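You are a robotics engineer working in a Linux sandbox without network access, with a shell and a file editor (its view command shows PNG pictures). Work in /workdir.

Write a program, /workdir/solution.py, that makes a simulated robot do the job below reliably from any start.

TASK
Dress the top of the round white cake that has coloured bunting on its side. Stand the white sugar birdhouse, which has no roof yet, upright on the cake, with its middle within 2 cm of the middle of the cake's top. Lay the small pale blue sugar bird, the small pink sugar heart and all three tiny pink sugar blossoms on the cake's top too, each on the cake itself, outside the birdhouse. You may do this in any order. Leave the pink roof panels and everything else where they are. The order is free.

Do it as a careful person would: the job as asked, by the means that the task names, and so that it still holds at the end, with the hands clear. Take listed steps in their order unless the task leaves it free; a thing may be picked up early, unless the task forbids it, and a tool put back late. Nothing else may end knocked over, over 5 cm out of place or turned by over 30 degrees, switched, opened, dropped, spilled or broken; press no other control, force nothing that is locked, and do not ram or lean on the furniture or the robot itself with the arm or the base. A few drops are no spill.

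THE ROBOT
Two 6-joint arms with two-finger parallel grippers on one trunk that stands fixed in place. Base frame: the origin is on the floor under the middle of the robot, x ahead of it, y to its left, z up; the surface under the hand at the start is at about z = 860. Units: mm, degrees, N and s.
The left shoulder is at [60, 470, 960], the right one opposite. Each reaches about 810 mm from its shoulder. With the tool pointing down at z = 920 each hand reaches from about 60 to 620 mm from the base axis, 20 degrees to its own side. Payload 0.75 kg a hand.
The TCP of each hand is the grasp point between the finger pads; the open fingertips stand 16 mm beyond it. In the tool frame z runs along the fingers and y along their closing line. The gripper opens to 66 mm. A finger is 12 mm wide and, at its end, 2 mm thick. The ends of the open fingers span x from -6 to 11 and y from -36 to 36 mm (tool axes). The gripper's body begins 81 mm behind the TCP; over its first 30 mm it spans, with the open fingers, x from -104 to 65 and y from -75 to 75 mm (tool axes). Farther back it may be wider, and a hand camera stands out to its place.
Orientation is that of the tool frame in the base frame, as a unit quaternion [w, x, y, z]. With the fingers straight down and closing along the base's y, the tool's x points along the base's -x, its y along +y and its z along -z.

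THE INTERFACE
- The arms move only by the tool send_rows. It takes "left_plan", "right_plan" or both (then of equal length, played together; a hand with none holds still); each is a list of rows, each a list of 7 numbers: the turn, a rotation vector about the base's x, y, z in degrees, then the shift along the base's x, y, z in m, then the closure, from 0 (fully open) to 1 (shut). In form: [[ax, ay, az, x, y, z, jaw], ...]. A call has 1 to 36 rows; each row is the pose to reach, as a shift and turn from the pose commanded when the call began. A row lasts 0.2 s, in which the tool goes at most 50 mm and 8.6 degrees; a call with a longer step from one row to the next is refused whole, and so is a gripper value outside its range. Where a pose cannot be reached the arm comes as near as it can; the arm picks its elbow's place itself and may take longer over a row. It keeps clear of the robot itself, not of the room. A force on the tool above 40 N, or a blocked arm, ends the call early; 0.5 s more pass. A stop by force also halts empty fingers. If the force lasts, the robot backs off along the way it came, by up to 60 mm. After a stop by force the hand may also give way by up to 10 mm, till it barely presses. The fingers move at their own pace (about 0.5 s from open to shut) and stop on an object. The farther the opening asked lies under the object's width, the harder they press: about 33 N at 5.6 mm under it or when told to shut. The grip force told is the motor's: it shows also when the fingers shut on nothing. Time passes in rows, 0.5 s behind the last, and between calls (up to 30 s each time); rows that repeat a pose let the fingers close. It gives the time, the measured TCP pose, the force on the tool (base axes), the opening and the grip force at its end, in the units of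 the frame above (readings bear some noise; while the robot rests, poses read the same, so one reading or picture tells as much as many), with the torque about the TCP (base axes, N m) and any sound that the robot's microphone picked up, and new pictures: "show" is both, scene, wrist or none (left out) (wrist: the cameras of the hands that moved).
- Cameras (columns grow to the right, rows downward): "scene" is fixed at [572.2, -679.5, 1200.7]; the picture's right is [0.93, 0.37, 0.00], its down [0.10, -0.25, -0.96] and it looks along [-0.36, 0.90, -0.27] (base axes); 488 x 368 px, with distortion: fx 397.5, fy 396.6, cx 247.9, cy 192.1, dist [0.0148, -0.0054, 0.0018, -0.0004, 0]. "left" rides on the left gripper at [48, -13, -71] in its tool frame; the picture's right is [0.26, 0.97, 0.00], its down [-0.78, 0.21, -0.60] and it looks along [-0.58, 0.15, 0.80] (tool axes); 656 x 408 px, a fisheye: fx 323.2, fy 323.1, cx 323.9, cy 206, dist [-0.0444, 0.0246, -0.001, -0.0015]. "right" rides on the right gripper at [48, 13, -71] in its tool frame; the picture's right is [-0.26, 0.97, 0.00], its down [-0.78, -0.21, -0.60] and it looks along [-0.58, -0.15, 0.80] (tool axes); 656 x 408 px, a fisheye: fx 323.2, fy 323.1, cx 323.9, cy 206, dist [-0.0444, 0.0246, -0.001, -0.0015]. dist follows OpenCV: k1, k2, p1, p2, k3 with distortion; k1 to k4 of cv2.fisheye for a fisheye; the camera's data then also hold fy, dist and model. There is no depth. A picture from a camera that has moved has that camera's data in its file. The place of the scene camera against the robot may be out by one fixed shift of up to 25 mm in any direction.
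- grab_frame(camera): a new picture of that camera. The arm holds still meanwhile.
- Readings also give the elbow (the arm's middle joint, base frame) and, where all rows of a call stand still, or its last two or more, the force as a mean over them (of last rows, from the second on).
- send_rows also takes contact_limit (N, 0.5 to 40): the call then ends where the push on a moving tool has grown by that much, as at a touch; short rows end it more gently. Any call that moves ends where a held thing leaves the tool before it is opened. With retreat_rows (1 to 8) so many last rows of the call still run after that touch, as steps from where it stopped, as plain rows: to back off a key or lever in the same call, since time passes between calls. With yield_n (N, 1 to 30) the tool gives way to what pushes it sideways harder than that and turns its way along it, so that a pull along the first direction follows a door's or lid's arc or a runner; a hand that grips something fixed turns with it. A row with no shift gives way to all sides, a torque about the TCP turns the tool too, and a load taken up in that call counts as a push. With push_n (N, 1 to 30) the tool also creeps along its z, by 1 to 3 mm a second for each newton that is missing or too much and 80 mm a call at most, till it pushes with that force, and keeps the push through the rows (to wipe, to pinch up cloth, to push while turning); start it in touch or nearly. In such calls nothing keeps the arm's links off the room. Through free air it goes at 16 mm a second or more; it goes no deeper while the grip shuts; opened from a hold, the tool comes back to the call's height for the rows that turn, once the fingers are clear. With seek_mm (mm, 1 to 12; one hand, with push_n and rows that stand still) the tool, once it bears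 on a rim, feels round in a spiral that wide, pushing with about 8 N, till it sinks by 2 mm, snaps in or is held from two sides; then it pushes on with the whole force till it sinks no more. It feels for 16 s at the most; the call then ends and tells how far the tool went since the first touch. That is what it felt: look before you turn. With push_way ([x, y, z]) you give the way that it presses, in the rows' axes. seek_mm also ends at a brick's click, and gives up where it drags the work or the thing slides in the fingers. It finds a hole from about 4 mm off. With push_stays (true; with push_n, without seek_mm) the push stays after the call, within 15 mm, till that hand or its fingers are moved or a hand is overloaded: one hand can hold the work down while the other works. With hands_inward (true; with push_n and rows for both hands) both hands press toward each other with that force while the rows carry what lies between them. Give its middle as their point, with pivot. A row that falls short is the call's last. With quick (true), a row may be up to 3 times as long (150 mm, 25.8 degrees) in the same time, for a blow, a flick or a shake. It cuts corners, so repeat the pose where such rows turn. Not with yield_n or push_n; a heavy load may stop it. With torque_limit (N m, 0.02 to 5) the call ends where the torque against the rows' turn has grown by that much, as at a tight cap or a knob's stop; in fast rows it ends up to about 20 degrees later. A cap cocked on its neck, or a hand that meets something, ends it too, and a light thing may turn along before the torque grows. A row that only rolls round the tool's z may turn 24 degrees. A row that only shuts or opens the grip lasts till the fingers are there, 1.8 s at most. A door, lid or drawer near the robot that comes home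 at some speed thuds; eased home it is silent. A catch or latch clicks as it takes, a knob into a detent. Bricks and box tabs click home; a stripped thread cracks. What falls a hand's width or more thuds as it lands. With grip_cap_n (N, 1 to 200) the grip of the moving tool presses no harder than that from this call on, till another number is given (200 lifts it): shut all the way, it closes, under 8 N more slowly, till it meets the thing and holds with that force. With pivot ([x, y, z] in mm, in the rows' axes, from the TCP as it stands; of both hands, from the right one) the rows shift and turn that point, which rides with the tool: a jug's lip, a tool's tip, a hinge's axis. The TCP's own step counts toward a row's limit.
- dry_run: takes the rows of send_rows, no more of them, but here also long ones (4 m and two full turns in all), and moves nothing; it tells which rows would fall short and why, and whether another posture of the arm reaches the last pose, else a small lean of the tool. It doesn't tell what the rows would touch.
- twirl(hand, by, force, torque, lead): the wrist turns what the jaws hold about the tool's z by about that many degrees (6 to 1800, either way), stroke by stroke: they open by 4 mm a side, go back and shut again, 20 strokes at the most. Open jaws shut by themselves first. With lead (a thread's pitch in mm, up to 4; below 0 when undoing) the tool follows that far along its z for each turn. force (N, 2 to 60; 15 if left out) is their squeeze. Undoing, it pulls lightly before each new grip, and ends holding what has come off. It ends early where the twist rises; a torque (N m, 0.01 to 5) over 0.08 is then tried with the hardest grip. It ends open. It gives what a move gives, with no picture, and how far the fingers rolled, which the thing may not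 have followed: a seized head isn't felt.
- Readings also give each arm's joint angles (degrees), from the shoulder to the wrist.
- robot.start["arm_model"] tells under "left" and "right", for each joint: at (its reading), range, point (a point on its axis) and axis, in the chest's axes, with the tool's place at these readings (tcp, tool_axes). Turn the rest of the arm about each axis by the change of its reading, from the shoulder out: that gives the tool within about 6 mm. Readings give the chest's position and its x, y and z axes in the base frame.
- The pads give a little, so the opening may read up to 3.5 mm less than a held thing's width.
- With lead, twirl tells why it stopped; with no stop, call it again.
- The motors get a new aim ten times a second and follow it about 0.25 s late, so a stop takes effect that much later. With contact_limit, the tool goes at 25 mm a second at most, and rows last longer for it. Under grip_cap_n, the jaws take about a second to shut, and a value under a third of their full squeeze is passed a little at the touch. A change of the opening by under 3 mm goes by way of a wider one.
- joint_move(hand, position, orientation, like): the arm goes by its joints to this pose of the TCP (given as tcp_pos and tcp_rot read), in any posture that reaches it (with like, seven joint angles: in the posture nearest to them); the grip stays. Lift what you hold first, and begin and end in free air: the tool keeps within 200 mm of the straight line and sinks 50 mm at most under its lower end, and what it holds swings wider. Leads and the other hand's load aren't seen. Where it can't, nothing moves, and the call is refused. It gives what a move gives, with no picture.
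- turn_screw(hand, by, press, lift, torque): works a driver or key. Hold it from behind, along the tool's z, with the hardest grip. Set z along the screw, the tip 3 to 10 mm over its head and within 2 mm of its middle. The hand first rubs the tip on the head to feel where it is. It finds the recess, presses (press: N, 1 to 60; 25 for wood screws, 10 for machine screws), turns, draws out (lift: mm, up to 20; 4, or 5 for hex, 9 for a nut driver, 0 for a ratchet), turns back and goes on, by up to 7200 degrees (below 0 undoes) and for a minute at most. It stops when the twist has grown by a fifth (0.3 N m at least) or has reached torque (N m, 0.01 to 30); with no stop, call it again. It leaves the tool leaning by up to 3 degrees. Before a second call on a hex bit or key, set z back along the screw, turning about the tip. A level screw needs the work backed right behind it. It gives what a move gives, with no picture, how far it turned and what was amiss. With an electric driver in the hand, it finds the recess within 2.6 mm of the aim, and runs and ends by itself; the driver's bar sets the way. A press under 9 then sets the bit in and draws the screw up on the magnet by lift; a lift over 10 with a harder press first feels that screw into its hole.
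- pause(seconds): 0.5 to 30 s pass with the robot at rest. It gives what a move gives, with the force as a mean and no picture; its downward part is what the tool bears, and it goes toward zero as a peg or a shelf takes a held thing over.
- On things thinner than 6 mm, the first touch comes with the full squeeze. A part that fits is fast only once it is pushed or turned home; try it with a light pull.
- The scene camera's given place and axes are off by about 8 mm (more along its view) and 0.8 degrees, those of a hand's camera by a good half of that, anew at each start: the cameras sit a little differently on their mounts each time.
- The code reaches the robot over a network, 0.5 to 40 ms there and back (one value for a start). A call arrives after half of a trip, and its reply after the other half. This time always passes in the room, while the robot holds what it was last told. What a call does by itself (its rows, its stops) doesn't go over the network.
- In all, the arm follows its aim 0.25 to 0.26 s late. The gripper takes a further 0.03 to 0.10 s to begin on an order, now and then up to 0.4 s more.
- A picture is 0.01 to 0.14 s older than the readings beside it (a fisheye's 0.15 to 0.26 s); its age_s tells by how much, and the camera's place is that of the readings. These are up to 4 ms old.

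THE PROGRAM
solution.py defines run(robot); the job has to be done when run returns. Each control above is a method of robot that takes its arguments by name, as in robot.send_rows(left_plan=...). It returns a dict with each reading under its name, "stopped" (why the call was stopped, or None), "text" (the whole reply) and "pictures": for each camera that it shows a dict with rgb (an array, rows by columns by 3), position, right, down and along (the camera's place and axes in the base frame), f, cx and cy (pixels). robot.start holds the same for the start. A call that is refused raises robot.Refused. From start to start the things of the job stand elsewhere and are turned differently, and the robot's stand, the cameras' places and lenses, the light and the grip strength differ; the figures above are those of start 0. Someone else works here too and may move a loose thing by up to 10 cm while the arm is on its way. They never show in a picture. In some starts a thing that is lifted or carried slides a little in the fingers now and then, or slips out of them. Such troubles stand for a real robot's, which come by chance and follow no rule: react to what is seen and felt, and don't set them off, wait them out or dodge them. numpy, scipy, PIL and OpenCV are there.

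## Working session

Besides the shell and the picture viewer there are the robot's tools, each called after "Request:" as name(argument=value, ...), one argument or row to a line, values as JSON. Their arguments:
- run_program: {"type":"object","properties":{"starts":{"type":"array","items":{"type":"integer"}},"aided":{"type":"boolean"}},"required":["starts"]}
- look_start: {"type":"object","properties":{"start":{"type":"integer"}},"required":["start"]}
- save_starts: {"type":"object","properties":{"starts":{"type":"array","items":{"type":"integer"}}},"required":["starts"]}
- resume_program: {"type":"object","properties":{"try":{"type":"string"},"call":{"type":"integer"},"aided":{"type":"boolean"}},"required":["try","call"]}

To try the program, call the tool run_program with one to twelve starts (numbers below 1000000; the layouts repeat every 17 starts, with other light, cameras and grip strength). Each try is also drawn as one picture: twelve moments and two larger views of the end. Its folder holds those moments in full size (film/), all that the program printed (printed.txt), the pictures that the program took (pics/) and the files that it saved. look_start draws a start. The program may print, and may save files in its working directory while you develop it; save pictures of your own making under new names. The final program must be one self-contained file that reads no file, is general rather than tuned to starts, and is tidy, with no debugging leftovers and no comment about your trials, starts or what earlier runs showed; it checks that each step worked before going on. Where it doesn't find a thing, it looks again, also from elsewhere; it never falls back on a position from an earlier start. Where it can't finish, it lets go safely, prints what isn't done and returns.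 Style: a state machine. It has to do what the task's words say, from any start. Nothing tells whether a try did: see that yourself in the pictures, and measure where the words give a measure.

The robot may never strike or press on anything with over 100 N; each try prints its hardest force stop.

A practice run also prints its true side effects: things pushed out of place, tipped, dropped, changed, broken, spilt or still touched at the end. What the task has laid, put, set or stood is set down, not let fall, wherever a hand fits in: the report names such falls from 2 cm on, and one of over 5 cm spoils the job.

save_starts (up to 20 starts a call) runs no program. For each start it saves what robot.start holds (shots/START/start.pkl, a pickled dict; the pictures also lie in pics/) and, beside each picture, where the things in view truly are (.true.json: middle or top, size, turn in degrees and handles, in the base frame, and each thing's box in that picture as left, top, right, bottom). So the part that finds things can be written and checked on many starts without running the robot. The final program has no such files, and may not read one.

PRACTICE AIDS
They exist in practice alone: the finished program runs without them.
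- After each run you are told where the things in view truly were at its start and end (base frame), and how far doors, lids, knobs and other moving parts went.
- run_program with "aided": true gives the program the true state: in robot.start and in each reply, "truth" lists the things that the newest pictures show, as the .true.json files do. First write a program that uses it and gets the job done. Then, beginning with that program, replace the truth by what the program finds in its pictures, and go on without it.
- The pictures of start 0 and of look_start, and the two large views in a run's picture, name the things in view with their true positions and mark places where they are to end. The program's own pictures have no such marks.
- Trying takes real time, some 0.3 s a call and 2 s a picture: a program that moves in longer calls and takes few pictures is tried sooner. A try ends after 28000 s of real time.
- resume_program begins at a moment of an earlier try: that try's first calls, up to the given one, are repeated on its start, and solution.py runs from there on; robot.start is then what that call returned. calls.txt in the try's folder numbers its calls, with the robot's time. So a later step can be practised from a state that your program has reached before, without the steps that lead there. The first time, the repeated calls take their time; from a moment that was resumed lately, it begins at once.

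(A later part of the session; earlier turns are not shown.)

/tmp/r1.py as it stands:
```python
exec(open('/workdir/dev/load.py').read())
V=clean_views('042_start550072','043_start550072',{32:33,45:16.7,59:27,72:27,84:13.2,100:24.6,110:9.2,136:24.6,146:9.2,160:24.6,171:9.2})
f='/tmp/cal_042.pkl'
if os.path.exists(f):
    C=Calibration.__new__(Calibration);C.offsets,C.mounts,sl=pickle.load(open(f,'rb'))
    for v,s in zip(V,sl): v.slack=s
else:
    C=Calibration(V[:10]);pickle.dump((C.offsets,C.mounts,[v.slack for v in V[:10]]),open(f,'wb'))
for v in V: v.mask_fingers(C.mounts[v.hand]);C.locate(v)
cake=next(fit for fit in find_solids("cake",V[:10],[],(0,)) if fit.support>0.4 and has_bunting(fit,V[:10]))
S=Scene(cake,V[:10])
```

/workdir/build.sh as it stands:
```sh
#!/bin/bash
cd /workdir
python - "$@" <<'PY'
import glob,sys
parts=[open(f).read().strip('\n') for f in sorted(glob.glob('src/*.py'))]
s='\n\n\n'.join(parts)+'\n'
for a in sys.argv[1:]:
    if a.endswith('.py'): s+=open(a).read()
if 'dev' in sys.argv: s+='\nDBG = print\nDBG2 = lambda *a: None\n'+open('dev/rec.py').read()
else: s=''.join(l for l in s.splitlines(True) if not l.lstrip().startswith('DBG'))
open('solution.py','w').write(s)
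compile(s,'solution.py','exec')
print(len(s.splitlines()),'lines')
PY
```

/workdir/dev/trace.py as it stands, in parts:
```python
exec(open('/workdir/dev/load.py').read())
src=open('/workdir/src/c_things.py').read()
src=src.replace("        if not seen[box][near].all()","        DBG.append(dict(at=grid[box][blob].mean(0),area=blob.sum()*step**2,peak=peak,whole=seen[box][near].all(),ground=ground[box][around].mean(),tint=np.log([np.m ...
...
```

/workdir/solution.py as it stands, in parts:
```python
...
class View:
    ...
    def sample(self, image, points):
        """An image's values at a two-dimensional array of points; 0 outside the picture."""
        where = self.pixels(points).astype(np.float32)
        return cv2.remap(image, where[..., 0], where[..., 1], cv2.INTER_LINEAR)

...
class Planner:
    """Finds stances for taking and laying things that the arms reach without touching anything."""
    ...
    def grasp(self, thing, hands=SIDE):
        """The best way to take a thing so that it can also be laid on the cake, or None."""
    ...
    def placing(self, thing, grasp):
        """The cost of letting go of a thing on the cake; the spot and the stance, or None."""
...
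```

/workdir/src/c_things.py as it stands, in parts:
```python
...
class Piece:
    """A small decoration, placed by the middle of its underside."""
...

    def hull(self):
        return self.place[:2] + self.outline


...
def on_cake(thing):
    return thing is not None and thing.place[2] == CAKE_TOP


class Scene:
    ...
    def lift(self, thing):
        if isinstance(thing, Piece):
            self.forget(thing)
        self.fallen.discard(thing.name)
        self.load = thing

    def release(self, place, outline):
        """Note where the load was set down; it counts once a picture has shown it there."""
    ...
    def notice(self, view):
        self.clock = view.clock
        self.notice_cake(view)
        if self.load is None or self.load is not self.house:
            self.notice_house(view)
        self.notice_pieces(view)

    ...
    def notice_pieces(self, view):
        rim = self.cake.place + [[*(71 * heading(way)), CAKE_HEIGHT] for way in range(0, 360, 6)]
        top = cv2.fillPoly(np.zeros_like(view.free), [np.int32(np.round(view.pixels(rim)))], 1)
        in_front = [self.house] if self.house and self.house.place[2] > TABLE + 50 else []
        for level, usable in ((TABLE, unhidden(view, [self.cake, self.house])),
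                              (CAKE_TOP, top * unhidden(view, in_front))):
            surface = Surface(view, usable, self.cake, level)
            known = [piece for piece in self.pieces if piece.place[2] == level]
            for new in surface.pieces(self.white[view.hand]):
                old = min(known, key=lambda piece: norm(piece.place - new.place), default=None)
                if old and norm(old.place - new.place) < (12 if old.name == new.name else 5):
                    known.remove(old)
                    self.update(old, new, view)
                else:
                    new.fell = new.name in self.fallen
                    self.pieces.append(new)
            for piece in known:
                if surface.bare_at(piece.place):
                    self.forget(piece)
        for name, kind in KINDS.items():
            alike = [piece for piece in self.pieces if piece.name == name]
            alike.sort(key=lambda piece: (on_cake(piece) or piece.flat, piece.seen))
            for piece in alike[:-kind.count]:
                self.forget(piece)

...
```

```bash
cd /workdir && cat > /tmp/scan.py <<'E'
import glob,re,ast,numpy as np
n=0
for f in sorted(glob.glob('runs/*/log.txt')):
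    if int(f[5:8])<20: continue
    n+=1;prev=[];states=[]
    for l in open(f):
        if not l.startswith(' '): states.append(l.split()[0]+':'+l.split()[1] if len(l.split())>1 else l)
        if l.startswith('   pieces'):
            try: P=[p for p in ast.literal_eval(l[10:l.index(' house')]) if p[1][2]==960]
            except Exception as e: continue
            for p in prev:
                if p[2] and not any(q[0]==p[0] and q[2] and np.hypot(*np.subtract(p[1],q[1])[:2])<10 for q in P) and not any(s in('take:'+p[0],'nudge:'+p[0]) for s in states if p[0]!='blossom'):
                    print(f[5:-8],p,'->',[q for q in P if q[0]==p[0]],' '.join(states)[:130])
            prev=P;states=[]
print(n)
E
python /tmp/scan.py; nproc
```

```text
020_start0 ('blossom', [370.0, 45.0, 960.0], 1) -> [('blossom', [316.0, -41.0, 960.0], 1), ('blossom', [365.0, -42.0, 960.0], 1)] approach:blossom align:blossom take:blossom carry:blossom EXP:drop, carry::the recover:blossom choose:blossom
020_start0 ('blossom', [343.0, 6.0, 960.0], 1) -> [('blossom', [316.0, -43.0, 960.0], 1), ('blossom', [366.0, -40.0, 960.0], 1), ('blossom', [370.0, 44.0, 960.0], 1)] approach:blossom align:blossom take:blossom carry:blossom lower:blossom let_go:blossom verify:blossom choose:blossom
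020_start13 ('heart', [387.0, -12.0, 960.0], 1) -> [('heart', [388.0, -10.0, 960.0], 0)] approach:blossom align:blossom take:blossom carry:blossom EXP:drop, carry::the recover:blossom choose:blossom
020_start13 ('blossom', [360.0, 44.0, 960.0], 1) -> [('blossom', [315.0, -45.0, 960.0], 1), ('blossom', [367.0, -44.0, 960.0], 1)] approach:blossom align:blossom take:blossom carry:blossom EXP:drop, carry::the recover:blossom choose:blossom
020_start13 ('blossom', [281.0, -8.0, 960.0], 1) -> [('blossom', [317.0, -46.0, 960.0], 1), ('blossom', [368.0, -47.0, 960.0], 1), ('blossom', [330.0, -23.0, 960.0], 1)] approach:blossom align:blossom align::the recover:blossom choose:blossom
020_start13 ('blossom', [330.0, -23.0, 960.0], 1) -> [('blossom', [317.0, -45.0, 960.0], 1), ('blossom', [368.0, -45.0, 960.0], 1), ('blossom', [371.0, 40.0, 960.0], 1)] approach:blossom align:blossom take:blossom carry:blossom lower:blossom let_go:blossom verify:blossom choose:blossom
020_start14 ('blossom', [369.0, 42.0, 960.0], 1) -> [('blossom', [369.0, -42.0, 960.0], 1), ('blossom', [316.0, -48.0, 960.0], 1)] approach:blossom align:blossom take:blossom carry:blossom EXP:drop, carry::the recover:blossom choose:blossom
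020_start14 ('blossom', [337.0, 2.0, 960.0], 1) -> [('blossom', [370.0, -42.0, 960.0], 1), ('blossom', [315.0, -47.0, 960.0], 1), ('blossom', [368.0, 40.0, 960.0], 1)] approach:blossom align:blossom take:blossom carry:blossom lower:blossom let_go:blossom verify:blossom choose:blossom
020_start5 ('blossom', [313.0, 43.0, 960.0], 1) -> [('blossom', [314.0, -40.0, 960.0], 1), ('blossom', [351.0, -48.0, 960.0], 1)] approach:blossom align:blossom take:blossom carry:blossom EXP:drop, carry::the recover:blossom choose:blossom
020_start5 ('blossom', [333.0, -8.0, 960.0], 1) -> [('blossom', [315.0, -39.0, 960.0], 1), ('blossom', [351.0, -47.0, 960.0], 1), ('blossom', [313.0, 44.0, 960.0], 1)] approach:blossom align:blossom take:blossom carry:blossom lower:blossom let_go:blossom verify:blossom choose:blossom
020_start9 ('blossom', [363.0, -43.0, 960.0], 1) -> [('blossom', [339.0, -0.0, 960.0], 1)] approach:blossom align:blossom take:blossom take::the recover:blossom choose:blossom
020_start9 ('blossom', [339.0, -1.0, 960.0], 1) -> [('blossom', [426.0, 32.0, 960.0], 1), ('blossom', [363.0, -42.0, 960.0], 1)] approach:blossom align:blossom take:blossom carry:blossom EXP:drop, carry::the recover:blossom choose:blossom
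020_start9 ('blossom', [397.0, 3.0, 960.0], 1) -> [('blossom', [426.0, 29.0, 960.0], 1), ('blossom', [363.0, -45.0, 960.0], 1), ('blossom', [427.0, -26.0, 960.0], 1)] approach:blossom align:blossom take:blossom carry:blossom lower:blossom let_go:blossom verify:blossom choose:blossom
021_start19 ('blossom', [320.0, -35.0, 960.0], 1) -> [('blossom', [370.0, 38.0, 960.0], 1), ('blossom', [321.0, -45.0, 960.0], 1), ('blossom', [369.0, -42.0, 960.0], 1)] approach:birdhouse align:birdhouse take:birdhouse carry:birdhouse lower:birdhouse let_go:birdhouse verify:birdhouse choose:birdhou
021_start32 ('blossom', [315.0, -41.0, 960.0], 1) -> [('blossom', [293.0, 9.0, 960.0], 1), ('blossom', [379.0, -27.0, 960.0], 1), ('blossom', [318.0, -44.0, 960.0], 0)] inspect:birdhouse choose:birdhouse
021_start52 ('heart', [298.0, 62.0, 960.0], 1) -> [('heart', [302.0, 63.0, 960.0], 0)] approach:bird align:bird take:bird carry:bird lower:bird let_go:bird verify:bird choose:bird
021_start61 ('blossom', [365.0, 40.0, 960.0], 1) -> [('blossom', [363.0, 35.0, 960.0], 0), ('blossom', [366.0, -50.0, 960.0], 1)] approach:blossom align:blossom take:blossom carry:blossom lower:blossom let_go:blossom verify:blossom choose:blossom
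023_start19 ('bird', [310.0, 36.0, 960.0], 1) -> [('bird', [331.0, -17.0, 960.0], 1)] approach:blossom align:blossom take:blossom carry:blossom lower:blossom let_go:blossom verify:blossom choose:blossom
023_start19 ('heart', [370.0, 51.0, 960.0], 1) -> [('heart', [372.0, 41.0, 960.0], 1)] approach:bird align:bird take:bird carry:bird lower:bird let_go:bird verify:bird choose:bird
023_start31 ('heart', [317.0, 40.0, 960.0], 1) -> [('heart', [323.0, -48.0, 960.0], 1)] approach:blossom align:blossom take:blossom carry:blossom lower:blossom let_go:blossom verify:blossom choose:blossom
027_start9 ('blossom', [356.0, -41.0, 960.0], 1) -> [('blossom', [418.0, -45.0, 960.0], 1), ('blossom', [367.0, -46.0, 960.0], 1)] search:blossom choose:blossom
027_start9 ('heart', [433.0, -28.0, 960.0], 1) -> [('heart', [442.0, -33.0, 960.0], 1)] search:blossom choose:blossom
027_start9 ('blossom', [408.0, -41.0, 960.0], 1) -> [('blossom', [418.0, -46.0, 960.0], 1), ('blossom', [364.0, -42.0, 960.0], 1)] search:blossom choose:blossom
027_start9 ('blossom', [359.0, -40.0, 960.0], 1) -> [('blossom', [418.0, -46.0, 960.0], 1), ('blossom', [367.0, -47.0, 960.0], 1)] search:blossom choose:blossom
027_start9 ('blossom', [408.0, -39.0, 960.0], 1) -> [('blossom', [359.0, -45.0, 960.0], 1)] approach:birdhouse align:birdhouse take:birdhouse carry:birdhouse lower:birdhouse let_go:birdhouse verify:birdhouse choose:birdhou
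027_start9 ('heart', [432.0, -29.0, 960.0], 1) -> [('heart', [442.0, -33.0, 960.0], 1)] search:birdhouse choose:birdhouse
027_start9 ('blossom', [357.0, -41.0, 960.0], 1) -> [('blossom', [367.0, -47.0, 960.0], 1), ('blossom', [418.0, -46.0, 960.0], 1)] search:heart choose:heart
028_start43 ('blossom', [341.0, 7.0, 960.0], 1) -> [('blossom', [353.0, 8.0, 960.0], 1), ('blossom', [410.0, -37.0, 960.0], 1)] approach:blossom align:blossom take:blossom carry:blossom lower:blossom let_go:blossom verify:blossom choose:blossom
028_start43 ('blossom', [353.0, 8.0, 960.0], 1) -> [('blossom', [410.0, -37.0, 960.0], 1), ('blossom', [364.0, -43.0, 960.0], 1)] approach:blossom align:blossom take:blossom carry:blossom lower:blossom let_go:blossom verify:blossom choose:blossom
028_start45 ('bird', [301.0, 31.0, 960.0], 1) -> [('bird', [300.0, 21.0, 960.0], 1)] approach:blossom align:blossom take:blossom carry:blossom lower:blossom let_go:blossom verify:blossom choose:blossom
028_start49 ('heart', [319.0, 43.0, 960.0], 1) -> [('heart', [369.0, -0.0, 960.0], 1)] approach:bird align:bird take:bird take::the recover:bird choose:bird
029_start95 ('bird', [297.0, 14.0, 960.0], 1) -> [('bird', [297.0, 14.0, 960.0], 0)] approach:birdhouse align:birdhouse take:birdhouse carry:birdhouse lower:birdhouse let_go:birdhouse verify:birdhouse choose:birdhou
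029_start95 ('bird', [299.0, 18.0, 960.0], 1) -> [('bird', [300.0, 10.0, 960.0], 0)] inspect:bird choose:bird
029_start95 ('bird', [302.0, 22.0, 960.0], 1) -> [('bird', [303.0, 16.0, 960.0], 0)] inspect:bird choose:bird
030_start7345 ('heart', [381.0, 12.0, 960.0], 1) -> [('heart', [383.0, 17.0, 960.0], 0)] approach:blossom align:blossom take:blossom carry:blossom lower:blossom let_go:blossom verify:blossom choose:blossom
030_start9871 ('bird', [291.0, 11.0, 960.0], 1) -> [('bird', [290.0, 1.0, 960.0], 1)] approach:blossom align:blossom take:blossom carry:blossom lower:blossom let_go:blossom verify:blossom choose:blossom
032_start53537 ('heart', [394.0, 1.0, 960.0], 1) -> [] approach:blossom align:blossom take:blossom carry:blossom lower:blossom let_go:blossom verify:blossom choose:blossom
039_start122 ('heart', [322.0, 93.0, 960.0], 1) -> [] approach:birdhouse align:birdhouse take:birdhouse carry:birdhouse EXP:cake lower:birdhouse let_go:birdhouse verify:birdhouse The:b
039_start122 ('bird', [301.0, 55.0, 960.0], 1) -> [] search:birdhouse choose:birdhouse
039_start126 ('bird', [293.0, 14.0, 960.0], 1) -> [('bird', [318.0, -12.0, 960.0], 1)] approach:birdhouse align:birdhouse take:birdhouse carry:birdhouse EXP:cake lower:birdhouse carry:birdhouse lower:birdhouse let_go:
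039_start126 ('blossom', [363.0, -36.0, 960.0], 1) -> [('blossom', [312.0, -45.0, 960.0], 1), ('blossom', [324.0, 43.0, 960.0], 1)] approach:birdhouse align:birdhouse take:birdhouse carry:birdhouse EXP:cake lower:birdhouse carry:birdhouse lower:birdhouse let_go:
039_start126 ('bird', [318.0, -12.0, 960.0], 1) -> [('bird', [293.0, 13.0, 960.0], 1)] approach:bird approach::the recover:bird choose:bird
039_start128 ('bird', [351.0, 37.0, 960.0], 1) -> [('bird', [420.0, 3.0, 960.0], 1)] approach:blossom align:blossom take:blossom carry:blossom EXP:cake lower:blossom let_go:blossom verify:blossom choose:blossom
039_start128 ('blossom', [364.0, 42.0, 960.0], 1) -> [('blossom', [365.0, -39.0, 960.0], 1), ('blossom', [403.0, -44.0, 960.0], 1)] approach:birdhouse align:birdhouse take:birdhouse carry:birdhouse EXP:cake lower:birdhouse let_go:birdhouse verify:birdhouse The:b
039_start128 ('heart', [336.0, 8.0, 960.0], 1) -> [] search:birdhouse choose:birdhouse
039_start128 ('blossom', [364.0, -40.0, 960.0], 1) -> [] search:birdhouse choose:birdhouse
039_start128 ('blossom', [402.0, -45.0, 960.0], 1) -> [] search:birdhouse choose:birdhouse
040_start132 ('bird', [297.0, 16.0, 960.0], 1) -> [('bird', [293.0, 28.0, 960.0], 0)] approach:birdhouse align:birdhouse take:birdhouse carry:birdhouse EXP:cake find_cake:birdhouse lower:birdhouse let_go:birdhouse ve
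122
2
```

```bash
cd /workdir && grep -v -E '^   (lower|touch|close|house fit|cake fit|moved|width)' runs/032_start53537/log.txt | cut -c1-300 | sed -n 12,95p; for r in 023_start19 023_start31 028_start49; do echo == $r; grep -E '^(EXP|take|nudge|[a-z]+:|   pieces)' runs/$r/log.txt | cut -c1-230 | head -24; done; ls runs/*/log.pkl | wc -l; ls /tmp/cal_*.pkl | wc -l
```

```text
agreement [np.int64(413), np.int64(348)] {'left': array([-0.97,  0.35, -0.69,  2.56, -0.4 ,  1.01]), 'right': array([ 0.65,  0.09, -0.1 , -1.56, -1.1 ,  0.08])}
choose None None
   pieces [('blossom', [516.0, 259.0, 860.0], 1), ('bird', [425.0, 121.0, 860.0], 1), ('heart', [268.0, 134.0, 860.0], 1), ('blossom', [304.0, -209.0, 860.0], 1), ('blossom', [486.0, -172.0, 860.0], 1)] house [ 445.14 -316.56  860.  ] cake [343.98  -0.05 860.  ]
approach bird None
   [pic 10 call 20 t 79.2]
align bird [ 443.  138.  977. -172.   15.]
   [pic 11 call 23 t 85.6]
take bird [ 427.  122.  882. -173.   15.]
carry bird [ 427.  122.  877. -173.   15.]
   [pic 12 call 32 t 103.9]
lower bird [298.  20. 977. -80.  15.]
   lay [298.38  21.98 960.  ] [298.38  21.98 960.   -80.    15.  ] 16.6
let_go bird [298.  22. 961. -80.  15.]
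verify bird [298.  22. 985. -80.  15.]
   [pic 13 call 41 t 114.5]
choose bird [ 298.   22. 1020.  -80.    0.]
   pieces [('blossom', [516.0, 259.0, 860.0], 1), ('heart', [268.0, 134.0, 860.0], 1), ('blossom', [304.0, -209.0, 860.0], 1), ('blossom', [486.0, -172.0, 860.0], 1), ('bird', [299.0, 22.0, 960.0], 1)] house [ 443.54 -315.52  860.  ] cake [342.     1.46 860.  ]
approach heart [ 298.   22. 1020.  -80.    0.]
   [pic 14 call 42 t 118.4]
align heart [245. 155. 977. -40.  15.]
   [pic 15 call 45 t 127.5]
take heart [268. 136. 882. -38.  15.]
carry heart [268. 135. 875. -39.  15.]
   [pic 16 call 54 t 145.2]
lower heart [394.   1. 977. -40.  15.]
   lay [394.12   0.79 960.  ] [394.12   0.79 960.   -40.    15.  ] 12.8
let_go heart [394.   1. 963. -40.  15.]
verify heart [394.   1. 985. -40.  15.]
   [pic 17 call 63 t 155.3]
choose heart [ 358.   52. 1020.  -40.    0.]
   pieces [('blossom', [516.0, 259.0, 860.0], 1), ('blossom', [304.0, -209.0, 860.0], 1), ('blossom', [486.0, -172.0, 860.0], 1), ('bird', [301.0, 23.0, 960.0], 1), ('heart', [394.0, 1.0, 960.0], 1)] house [ 443.54 -315.52  860.  ] cake [343.46   1.95 860.  ]
approach blossom [ 358.   52. 1020.  -40.    0.]
   [pic 18 call 64 t 160.2]
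align blossom [504. 268. 977. -37.   8.]
   [pic 19 call 67 t 169.4]
take blossom [516. 257. 882. -34.   8.]
carry blossom [516. 257. 876. -34.   8.]
   [pic 20 call 76 t 186.8]
lower blossom [368.  44. 977. -80.   8.]
   lay [367.66  44.91 960.  ] [367.66  44.91 960.   -80.     8.  ] 9.2
let_go blossom [368.  45. 964. -80.   8.]
verify blossom [368.  45. 985. -80.   8.]
   [pic 21 call 85 t 197.1]
choose blossom [ 361.   55. 1020.  -80.    0.]
   pieces [('blossom', [304.0, -209.0, 860.0], 1), ('blossom', [486.0, -172.0, 860.0], 1), ('bird', [302.0, 23.0, 960.0], 1), ('blossom', [369.0, 46.0, 960.0], 1)] house [ 444.6  -315.22  860.  ] cake [344.41   2.26 860.  ]
approach blossom [ 361.   55. 1020.  -80.    0.]
   [pic 22 call 87 t 208.7]
align blossom [ 487. -172.  977.   22.    0.]
   [pic 23 call 90 t 215.0]
take blossom [ 486. -172.  882.   20.    0.]
carry blossom [ 486. -171.  876.   19.    0.]
   [pic 24 call 99 t 232.3]
lower blossom [320. -40. 977.  20.   0.]
   lay [317.28 -42.94 960.  ] [317.28 -42.94 960.    20.     0.  ] 9.6
let_go blossom [317. -43. 962.  20.   0.]
verify blossom [317. -43. 985.  20.   0.]
   [pic 25 call 108 t 243.9]
choose blossom [ 317.  -43. 1020.   20.    0.]
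   pieces [('blossom', [304.0, -208.0, 860.0], 1), ('bird', [301.0, 21.0, 960.0], 1), ('blossom', [368.0, 42.0, 960.0], 1), ('blossom', [317.0, -43.0, 960.0], 1)] house [ 444.11 -316.35  860.  ] cake [343.74  -1.39 860.  ]
approach blossom [ 317.  -43. 1020.   20.    0.]
   [pic 26 call 109 t 247.8]
align blossom [ 295. -221.  977.   56.    8.]
   [pic 27 call 112 t 256.5]
take blossom [ 305. -209.  882.   55.    8.]
carry blossom [ 304. -209.  875.   54.    8.]
   [pic 28 call 122 t 273.1]
lower blossom [370. -42. 977.  60.   8.]
   lay [366.53 -45.18 960.  ] [366.53 -45.18 960.    60.     8.  ] 9.8
let_go blossom [367. -45. 966.  60.   8.]
verify blossom [367. -45. 985.  60.   8.]
   [pic 29 call 130 t 284.3]
choose blossom [ 360.  -55. 1020.   60.    0.]
   pieces [('bird', [304.0, 20.0, 960.0], 1), ('blossom', [368.0, 42.0, 960.0], 1), ('blossom', [318.0, -44.0, 960.0], 1), ('blossom', [366.0, -47.0, 960.0], 1)] house [ 445.03 -316.63  860.  ] cake [344.33  -1.44 860.  ]
search blossom [ 360.  -55. 1020.   60.    0.]
   [pic 30 call 131 t 288.2]
choose blossom [ 371.  -88. 1060.  109.    8.]
   pieces [('bird', [303.0, 19.0, 960.0], 1), ('blossom', [370.0, 42.0, 960.0], 1), ('blossom', [320.0, -45.0, 960.0], 1), ('blossom', [368.0, -47.0, 960.0], 1), ('heart', [328.0, 14.0, 960.0], 1)] house [ 445.03 -316.63  860.  ] cake [345.43  -0.08 860.  ]
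approach heart [ 371.  -88. 1060.  109.    8.]
   [pic 31 call 133 t 301.0]
align heart [ 317.   24. 1020.  -39.   15.]
   [pic 32 call 135 t 307.6]
take heart [327.  17. 982. -41.  15.]
carry heart [328.  17. 976. -42.  15.]
   [pic 33 call 144 t 320.5]
== 023_start19
   pieces [('blossom', [348.0, 299.0, 860.0], 1), ('bird', [494.0, 257.0, 860.0], 1), ('heart', [261.0, 173.0, 860.0], 1), ('blossom', [435.0, -231.0, 860.0], 1), ('blossom', [262.0, -219.0, 860.0], 1)] house [482.7  -68.43 860.  
take bird [494. 254. 882. -40.   0.]
   pieces [('blossom', [348.0, 299.0, 860.0], 1), ('heart', [261.0, 173.0, 860.0], 1), ('blossom', [435.0, -231.0, 860.0], 1), ('blossom', [262.0, -219.0, 860.0], 1), ('bird', [308.0, 36.0, 960.0], 1)] house [486.35 -67.78 860.  ]
take heart [262. 172. 882. -35.   8.]
   pieces [('blossom', [347.0, 298.0, 860.0], 1), ('blossom', [435.0, -231.0, 860.0], 1), ('blossom', [262.0, -219.0, 860.0], 1), ('bird', [310.0, 36.0, 960.0], 1), ('heart', [372.0, 50.0, 960.0], 1)] house [485.69 -68.38 860.  ] 
take blossom [349. 297. 882. -45.  15.]
   pieces [('blossom', [435.0, -231.0, 860.0], 1), ('blossom', [262.0, -219.0, 860.0], 1), ('heart', [370.0, 51.0, 960.0], 1), ('bird', [331.0, -17.0, 960.0], 1), ('blossom', [311.0, 39.0, 960.0], 1)] house [485.33 -67.15 860.  ] 
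take bird [332. -19. 982.  63.   8.]
   pieces [('blossom', [435.0, -231.0, 860.0], 1), ('blossom', [262.0, -219.0, 860.0], 1), ('heart', [372.0, 41.0, 960.0], 1), ('blossom', [311.0, 35.0, 960.0], 1), ('bird', [377.0, -33.0, 960.0], 1)] house [483.04 -68.44 860.  ] 
take blossom [ 262. -219.  882.   57.    0.]
   pieces [('blossom', [435.0, -231.0, 860.0], 1), ('heart', [371.0, 46.0, 960.0], 1), ('blossom', [311.0, 34.0, 960.0], 1), ('bird', [377.0, -34.0, 960.0], 1), ('blossom', [318.0, -44.0, 960.0], 1)] house [483.05 -68.85 860.  ] c
take blossom [ 435. -230.  882.   18.    8.]
carry: stopped in row 21 (right hand): the held thing left the tool; the commanded pose is now the measured one
   pieces [('heart', [373.0, 47.0, 960.0], 1), ('blossom', [313.0, 36.0, 960.0], 1), ('bird', [377.0, -34.0, 960.0], 1), ('blossom', [319.0, -44.0, 960.0], 1), ('blossom', [359.0, -100.0, 860.0], 1)] house [482.8  -68.92 860.  ] c
take blossom [ 359. -100.  882.   77.   21.]
   pieces [('heart', [371.0, 46.0, 960.0], 1), ('blossom', [311.0, 34.0, 960.0], 1), ('bird', [375.0, -34.0, 960.0], 1), ('blossom', [318.0, -44.0, 960.0], 1), ('blossom', [298.0, 11.0, 960.0], 1)] house [482.97 -68.55 860.  ] cak
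take birdhouse [475. -74. 973.  -0.  15.]
   pieces [('heart', [372.0, 45.0, 960.0], 1), ('blossom', [311.0, 35.0, 960.0], 1), ('bird', [376.0, -33.0, 960.0], 1), ('blossom', [318.0, -44.0, 960.0], 1), ('blossom', [298.0, 11.0, 960.0], 1)] house [346.06   0.49 960.  ] cak
   pieces [('heart', [373.0, 50.0, 960.0], 1), ('blossom', [313.0, 39.0, 960.0], 1), ('bird', [378.0, -30.0, 960.0], 1), ('blossom', [320.0, -40.0, 960.0], 1), ('blossom', [300.0, 14.0, 960.0], 1)] house [340.9   -0.89 960.  ] cak
== 023_start31
   pieces [('blossom', [295.0, 282.0, 860.0], 1), ('bird', [507.0, 84.0, 860.0], 1), ('heart', [520.0, 201.0, 860.0], 1), ('blossom', [393.0, -111.0, 860.0], 1), ('blossom', [462.0, -322.0, 860.0], 1)] house [ 474.7  -199.02  860.
take bird [ 507.   82.  882. -101.   15.]
carry: stopped in row 13 (left hand): the held thing left the tool; the commanded pose is now the measured one
   pieces [('blossom', [295.0, 282.0, 860.0], 1), ('heart', [520.0, 201.0, 860.0], 1), ('blossom', [393.0, -111.0, 860.0], 1), ('blossom', [462.0, -322.0, 860.0], 1), ('bird', [311.0, 86.0, 860.0], 1)] house [ 475.66 -197.92  860.
align: the bird isn't under the hand
   pieces [('blossom', [295.0, 282.0, 860.0], 1), ('heart', [520.0, 201.0, 860.0], 1), ('blossom', [393.0, -111.0, 860.0], 1), ('blossom', [462.0, -322.0, 860.0], 1)] house [ 474.79 -196.87  860.  ] cake [343.13  -4.09 860.  ]
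take heart [523. 199. 882. -45.   0.]
   pieces [('blossom', [295.0, 282.0, 860.0], 1), ('blossom', [393.0, -111.0, 860.0], 1), ('blossom', [462.0, -322.0, 860.0], 1), ('heart', [317.0, 40.0, 960.0], 1)] house [ 474.79 -199.14  860.  ] cake [342.49  -3.77 860.  ]
take blossom [295. 283. 882. -52.   0.]
   pieces [('blossom', [393.0, -111.0, 860.0], 1), ('blossom', [462.0, -322.0, 860.0], 1), ('blossom', [294.0, 7.0, 960.0], 1), ('heart', [323.0, -48.0, 960.0], 1)] house [ 474.84 -199.9   860.  ] cake [342.44  -4.35 860.  ]
take blossom [ 395. -111.  882.   84.   15.]
take: the fingers missed the blossom
   pieces [('blossom', [462.0, -322.0, 860.0], 1), ('blossom', [295.0, 7.0, 960.0], 1), ('heart', [326.0, -51.0, 960.0], 1)] house [ 475.64 -198.99  860.  ] cake [343.92  -4.01 860.  ]
take blossom [ 463. -323.  882.   11.    8.]
   pieces [('blossom', [295.0, 6.0, 960.0], 1), ('heart', [324.0, -48.0, 960.0], 1), ('blossom', [367.0, -45.0, 960.0], 1), ('blossom', [392.0, -296.0, 860.0], 1)] house [ 475.65 -199.42  860.  ] cake [343.52  -4.3  860.  ]
take blossom [ 391. -299.  882.   32.   15.]
   pieces [('blossom', [295.0, 6.0, 960.0], 1), ('heart', [324.0, -48.0, 960.0], 1), ('blossom', [367.0, -45.0, 960.0], 1), ('blossom', [387.0, -13.0, 960.0], 1)] house [ 475.8  -199.64  860.  ] cake [343.6   -5.14 860.  ]
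   pieces [('blossom', [297.0, 6.0, 960.0], 1), ('heart', [326.0, -49.0, 960.0], 1), ('blossom', [369.0, -45.0, 960.0], 1), ('blossom', [388.0, -13.0, 960.0], 1)] house [ 475.8  -199.64  860.  ] cake [343.98  -3.36 860.  ]
   pieces [('blossom', [298.0, 9.0, 960.0], 1), ('heart', [326.0, -50.0, 960.0], 1), ('blossom', [369.0, -46.0, 960.0], 1), ('blossom', [389.0, -11.0, 960.0], 1), ('bird', [313.0, 86.0, 860.0], 1)] house [ 477.9  -200.63  860.  ] 
align: the bird isn't under the hand
   pieces [('blossom', [293.0, 11.0, 960.0], 1), ('heart', [324.0, -49.0, 960.0], 1), ('blossom', [367.0, -45.0, 960.0], 1), ('blossom', [387.0, -10.0, 960.0], 1)] house [ 473.06 -196.03  860.  ] cake [342.38  -3.69 860.  ]
   pieces [('blossom', [293.0, 8.0, 960.0], 1), ('heart', [323.0, -47.0, 960.0], 1), ('blossom', [365.0, -42.0, 960.0], 1), ('blossom', [385.0, -10.0, 960.0], 1), ('bird', [310.0, 86.0, 860.0], 1)] house [ 474.44 -197.87  860.  ] 
align: the bird isn't under the hand
   pieces [('blossom', [293.0, 10.0, 960.0], 1), ('heart', [323.0, -47.0, 960.0], 1), ('blossom', [366.0, -42.0, 960.0], 1), ('blossom', [385.0, -10.0, 960.0], 1)] house [ 474.68 -197.68  860.  ] cake [343.02  -3.74 860.  ]
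== 028_start49
   pieces [('bird', [373.0, 109.0, 860.0], 1), ('heart', [405.0, 150.0, 860.0], 1), ('blossom', [481.0, 128.0, 860.0], 1), ('blossom', [342.0, -292.0, 860.0], 1), ('blossom', [403.0, -253.0, 860.0], 1)] house [ 454.95 -305.43  860
take heart [407. 151. 882.  18.   0.]
   pieces [('bird', [373.0, 109.0, 860.0], 1), ('blossom', [480.0, 127.0, 860.0], 1), ('blossom', [342.0, -292.0, 860.0], 1), ('blossom', [403.0, -253.0, 860.0], 1), ('heart', [316.0, 44.0, 960.0], 1)] house [ 454.95 -305.43  860.
take bird [ 377.  110.  882. -171.   38.]
take: the fingers missed the bird
   pieces [('bird', [377.0, 110.0, 860.0], 1), ('blossom', [480.0, 127.0, 860.0], 1), ('blossom', [342.0, -292.0, 860.0], 1), ('blossom', [403.0, -253.0, 860.0], 1), ('heart', [318.0, 43.0, 960.0], 1)] house [ 454.95 -305.43  860.
approach: the bird can't be taken as it is
   pieces [('blossom', [480.0, 127.0, 860.0], 1), ('blossom', [342.0, -292.0, 860.0], 1), ('blossom', [403.0, -253.0, 860.0], 1), ('heart', [318.0, 42.0, 960.0], 1), ('bird', [361.0, 106.0, 860.0], 1)] house [ 454.95 -305.43  860.
take blossom [480. 127. 882. -45.   0.]
   pieces [('blossom', [342.0, -292.0, 860.0], 1), ('blossom', [403.0, -253.0, 860.0], 1), ('heart', [316.0, 45.0, 960.0], 1), ('bird', [361.0, 106.0, 860.0], 1), ('blossom', [293.0, 13.0, 960.0], 1)] house [ 453.22 -302.9   860. 
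take blossom [ 403. -252.  882.  -41.   15.]
   pieces [('blossom', [343.0, -290.0, 860.0], 1), ('heart', [319.0, 39.0, 960.0], 1), ('bird', [361.0, 106.0, 860.0], 1), ('blossom', [295.0, 10.0, 960.0], 1), ('blossom', [377.0, -26.0, 960.0], 1)] house [ 453.39 -306.61  860.  
take blossom [ 343. -294.  882.   21.    0.]
   pieces [('heart', [318.0, 42.0, 960.0], 1), ('bird', [361.0, 106.0, 860.0], 1), ('blossom', [295.0, 10.0, 960.0], 1), ('blossom', [378.0, -26.0, 960.0], 1), ('blossom', [321.0, -46.0, 960.0], 1)] house [ 454.11 -306.82  860.  ]
nudge bird [333. 104. 882. -70.  26.]
   pieces [('heart', [319.0, 43.0, 960.0], 1), ('blossom', [296.0, 11.0, 960.0], 1), ('blossom', [379.0, -25.0, 960.0], 1), ('blossom', [322.0, -44.0, 960.0], 1), ('bird', [394.0, 127.0, 860.0], 1)] house [ 454.11 -306.82  860.  ]
take bird [393. 128. 882. -44.  31.]
take: the fingers missed the bird
   pieces [('blossom', [296.0, 10.0, 960.0], 1), ('blossom', [378.0, -26.0, 960.0], 1), ('blossom', [322.0, -45.0, 960.0], 1), ('bird', [431.0, 86.0, 860.0], 1), ('heart', [369.0, -0.0, 960.0], 1)] house [ 454.11 -306.82  860.  ] 
take bird [ 434.   87.  882. -172.   15.]
   pieces [('blossom', [295.0, 14.0, 960.0], 1), ('blossom', [377.0, -22.0, 960.0], 1), ('blossom', [321.0, -42.0, 960.0], 1), ('heart', [369.0, -1.0, 960.0], 1), ('bird', [320.0, 45.0, 960.0], 1)] house [ 453.63 -304.01  860.  ] 
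take heart [371.  -3. 982. -41.  15.]
   pieces [('blossom', [297.0, 13.0, 960.0], 1), ('blossom', [379.0, -23.0, 960.0], 1), ('blossom', [322.0, -42.0, 960.0], 1), ('bird', [321.0, 45.0, 960.0], 1), ('heart', [371.0, 48.0, 960.0], 1)] house [ 453.63 -304.01  860.  ] 
take birdhouse [ 454. -306.  973.   -0.   15.]
122
124
```

```bash
cd /workdir && python - <<'E'
p='src/c_things.py';s=open(p).read()
a='''    def hull(self):
        return self.place[:2] + self.outline
'''
assert s.count(a)==1
s=s.replace(a,a+'''
    def rank(self):
        """Among rival sightings the newest counts, but no rough glimpse ousts a whole sight."""
        clear = self.flat or on_cake(self) and self.coarseness < 0.9
        return clear, clear or on_cake(self), self.seen
''')
b='''            alike = [piece for piece in self.pieces if piece.name == name]
            alike.sort(key=lambda piece: (on_cake(piece) or piece.flat, piece.seen))
'''
assert s.count(b)==1
s=s.replace(b,'''            alike = sorted((piece for piece in self.pieces if piece.name == name), key=Piece.rank)
''')
open(p,'w').write(s)
E
cat > /tmp/r3.py <<'E'
exec(open('/tmp/r1.py').read())
S0=copy.deepcopy(S);new=Piece.rank
for label,rank in (('old',lambda p:(on_cake(p) or p.flat,p.seen)),('new',new)):
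    Piece.rank=rank;S=copy.deepcopy(S0);P=Planner(S)
    for v in V[10:]:
        if v.clock==56:
            b=[p for p in S.pieces if p.name=='bird'][0];S.lift(b);S.release(np.array([301,62,960.]),b.outline)
        S.notice(v)
        if v.clock==100:
            t=max((p for p in S.pieces if p.name=='blossom'),key=lambda p:p.place[1]);g=P.grasp(t,['left']);S.lift(t)
        if v.clock==110: break
    print(label,[(p.name,p.place.round().tolist(),int(p.flat)) for p in S.pieces if on_cake(p)],'spot',P.placing(t,g)[1][0])
E
python /tmp/r3.py; ./build.sh; diff dev/solution_041.py solution.py; awk 'length>100' solution.py | wc -l; grep -c DBG solution.py
```

```text
old [('bird', [306.0, 77.0, 960.0], 0), ('heart', [393.0, 38.0, 960.0], 1)] spot [298.7   51.38 960.  ]
new [('bird', [302.0, 63.0, 960.0], 1), ('heart', [393.0, 38.0, 960.0], 1)] spot [323.2   93.81 960.  ]
1860 lines
679a680,684
>     def rank(self):
>         """Among rival sightings the newest counts, but no rough glimpse ousts a whole sight."""
>         clear = self.flat or on_cake(self) and self.coarseness < 0.9
>         return clear, clear or on_cake(self), self.seen
> 
895,896c900
<             alike = [piece for piece in self.pieces if piece.name == name]
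<             alike.sort(key=lambda piece: (on_cake(piece) or piece.flat, piece.seen))
---
>             alike = sorted((piece for piece in self.pieces if piece.name == name), key=Piece.rank)
0
0
```

```bash
cd /workdir && cp solution.py dev/solution_044.py && cp -r src dev/src_044 && python - <<'E'
import random,os
used={int(d.split('start')[1].split('_')[0]) for d in os.listdir('runs') if 'start' in d}
random.seed();L=list(range(17));random.shuffle(L);L+=random.sample(range(17),7)
S=[17*random.randrange(1000,58000)+l for l in L]
assert not used&set(S)
print(S[:12],L[:12]);print(S[12:],L[12:])
E
```

```text
[551957, 46393, 762408, 434586, 67668, 878659, 504070, 439174, 476004, 410251, 217911, 906629] [1, 0, 9, 15, 8, 14, 3, 13, 4, 7, 5, 2]
[591610, 533013, 177496, 669245, 840899, 901009, 97005, 524318, 376488, 261173, 767393, 83147] [10, 12, 16, 6, 11, 9, 3, 4, 6, 2, 13, 0]
```

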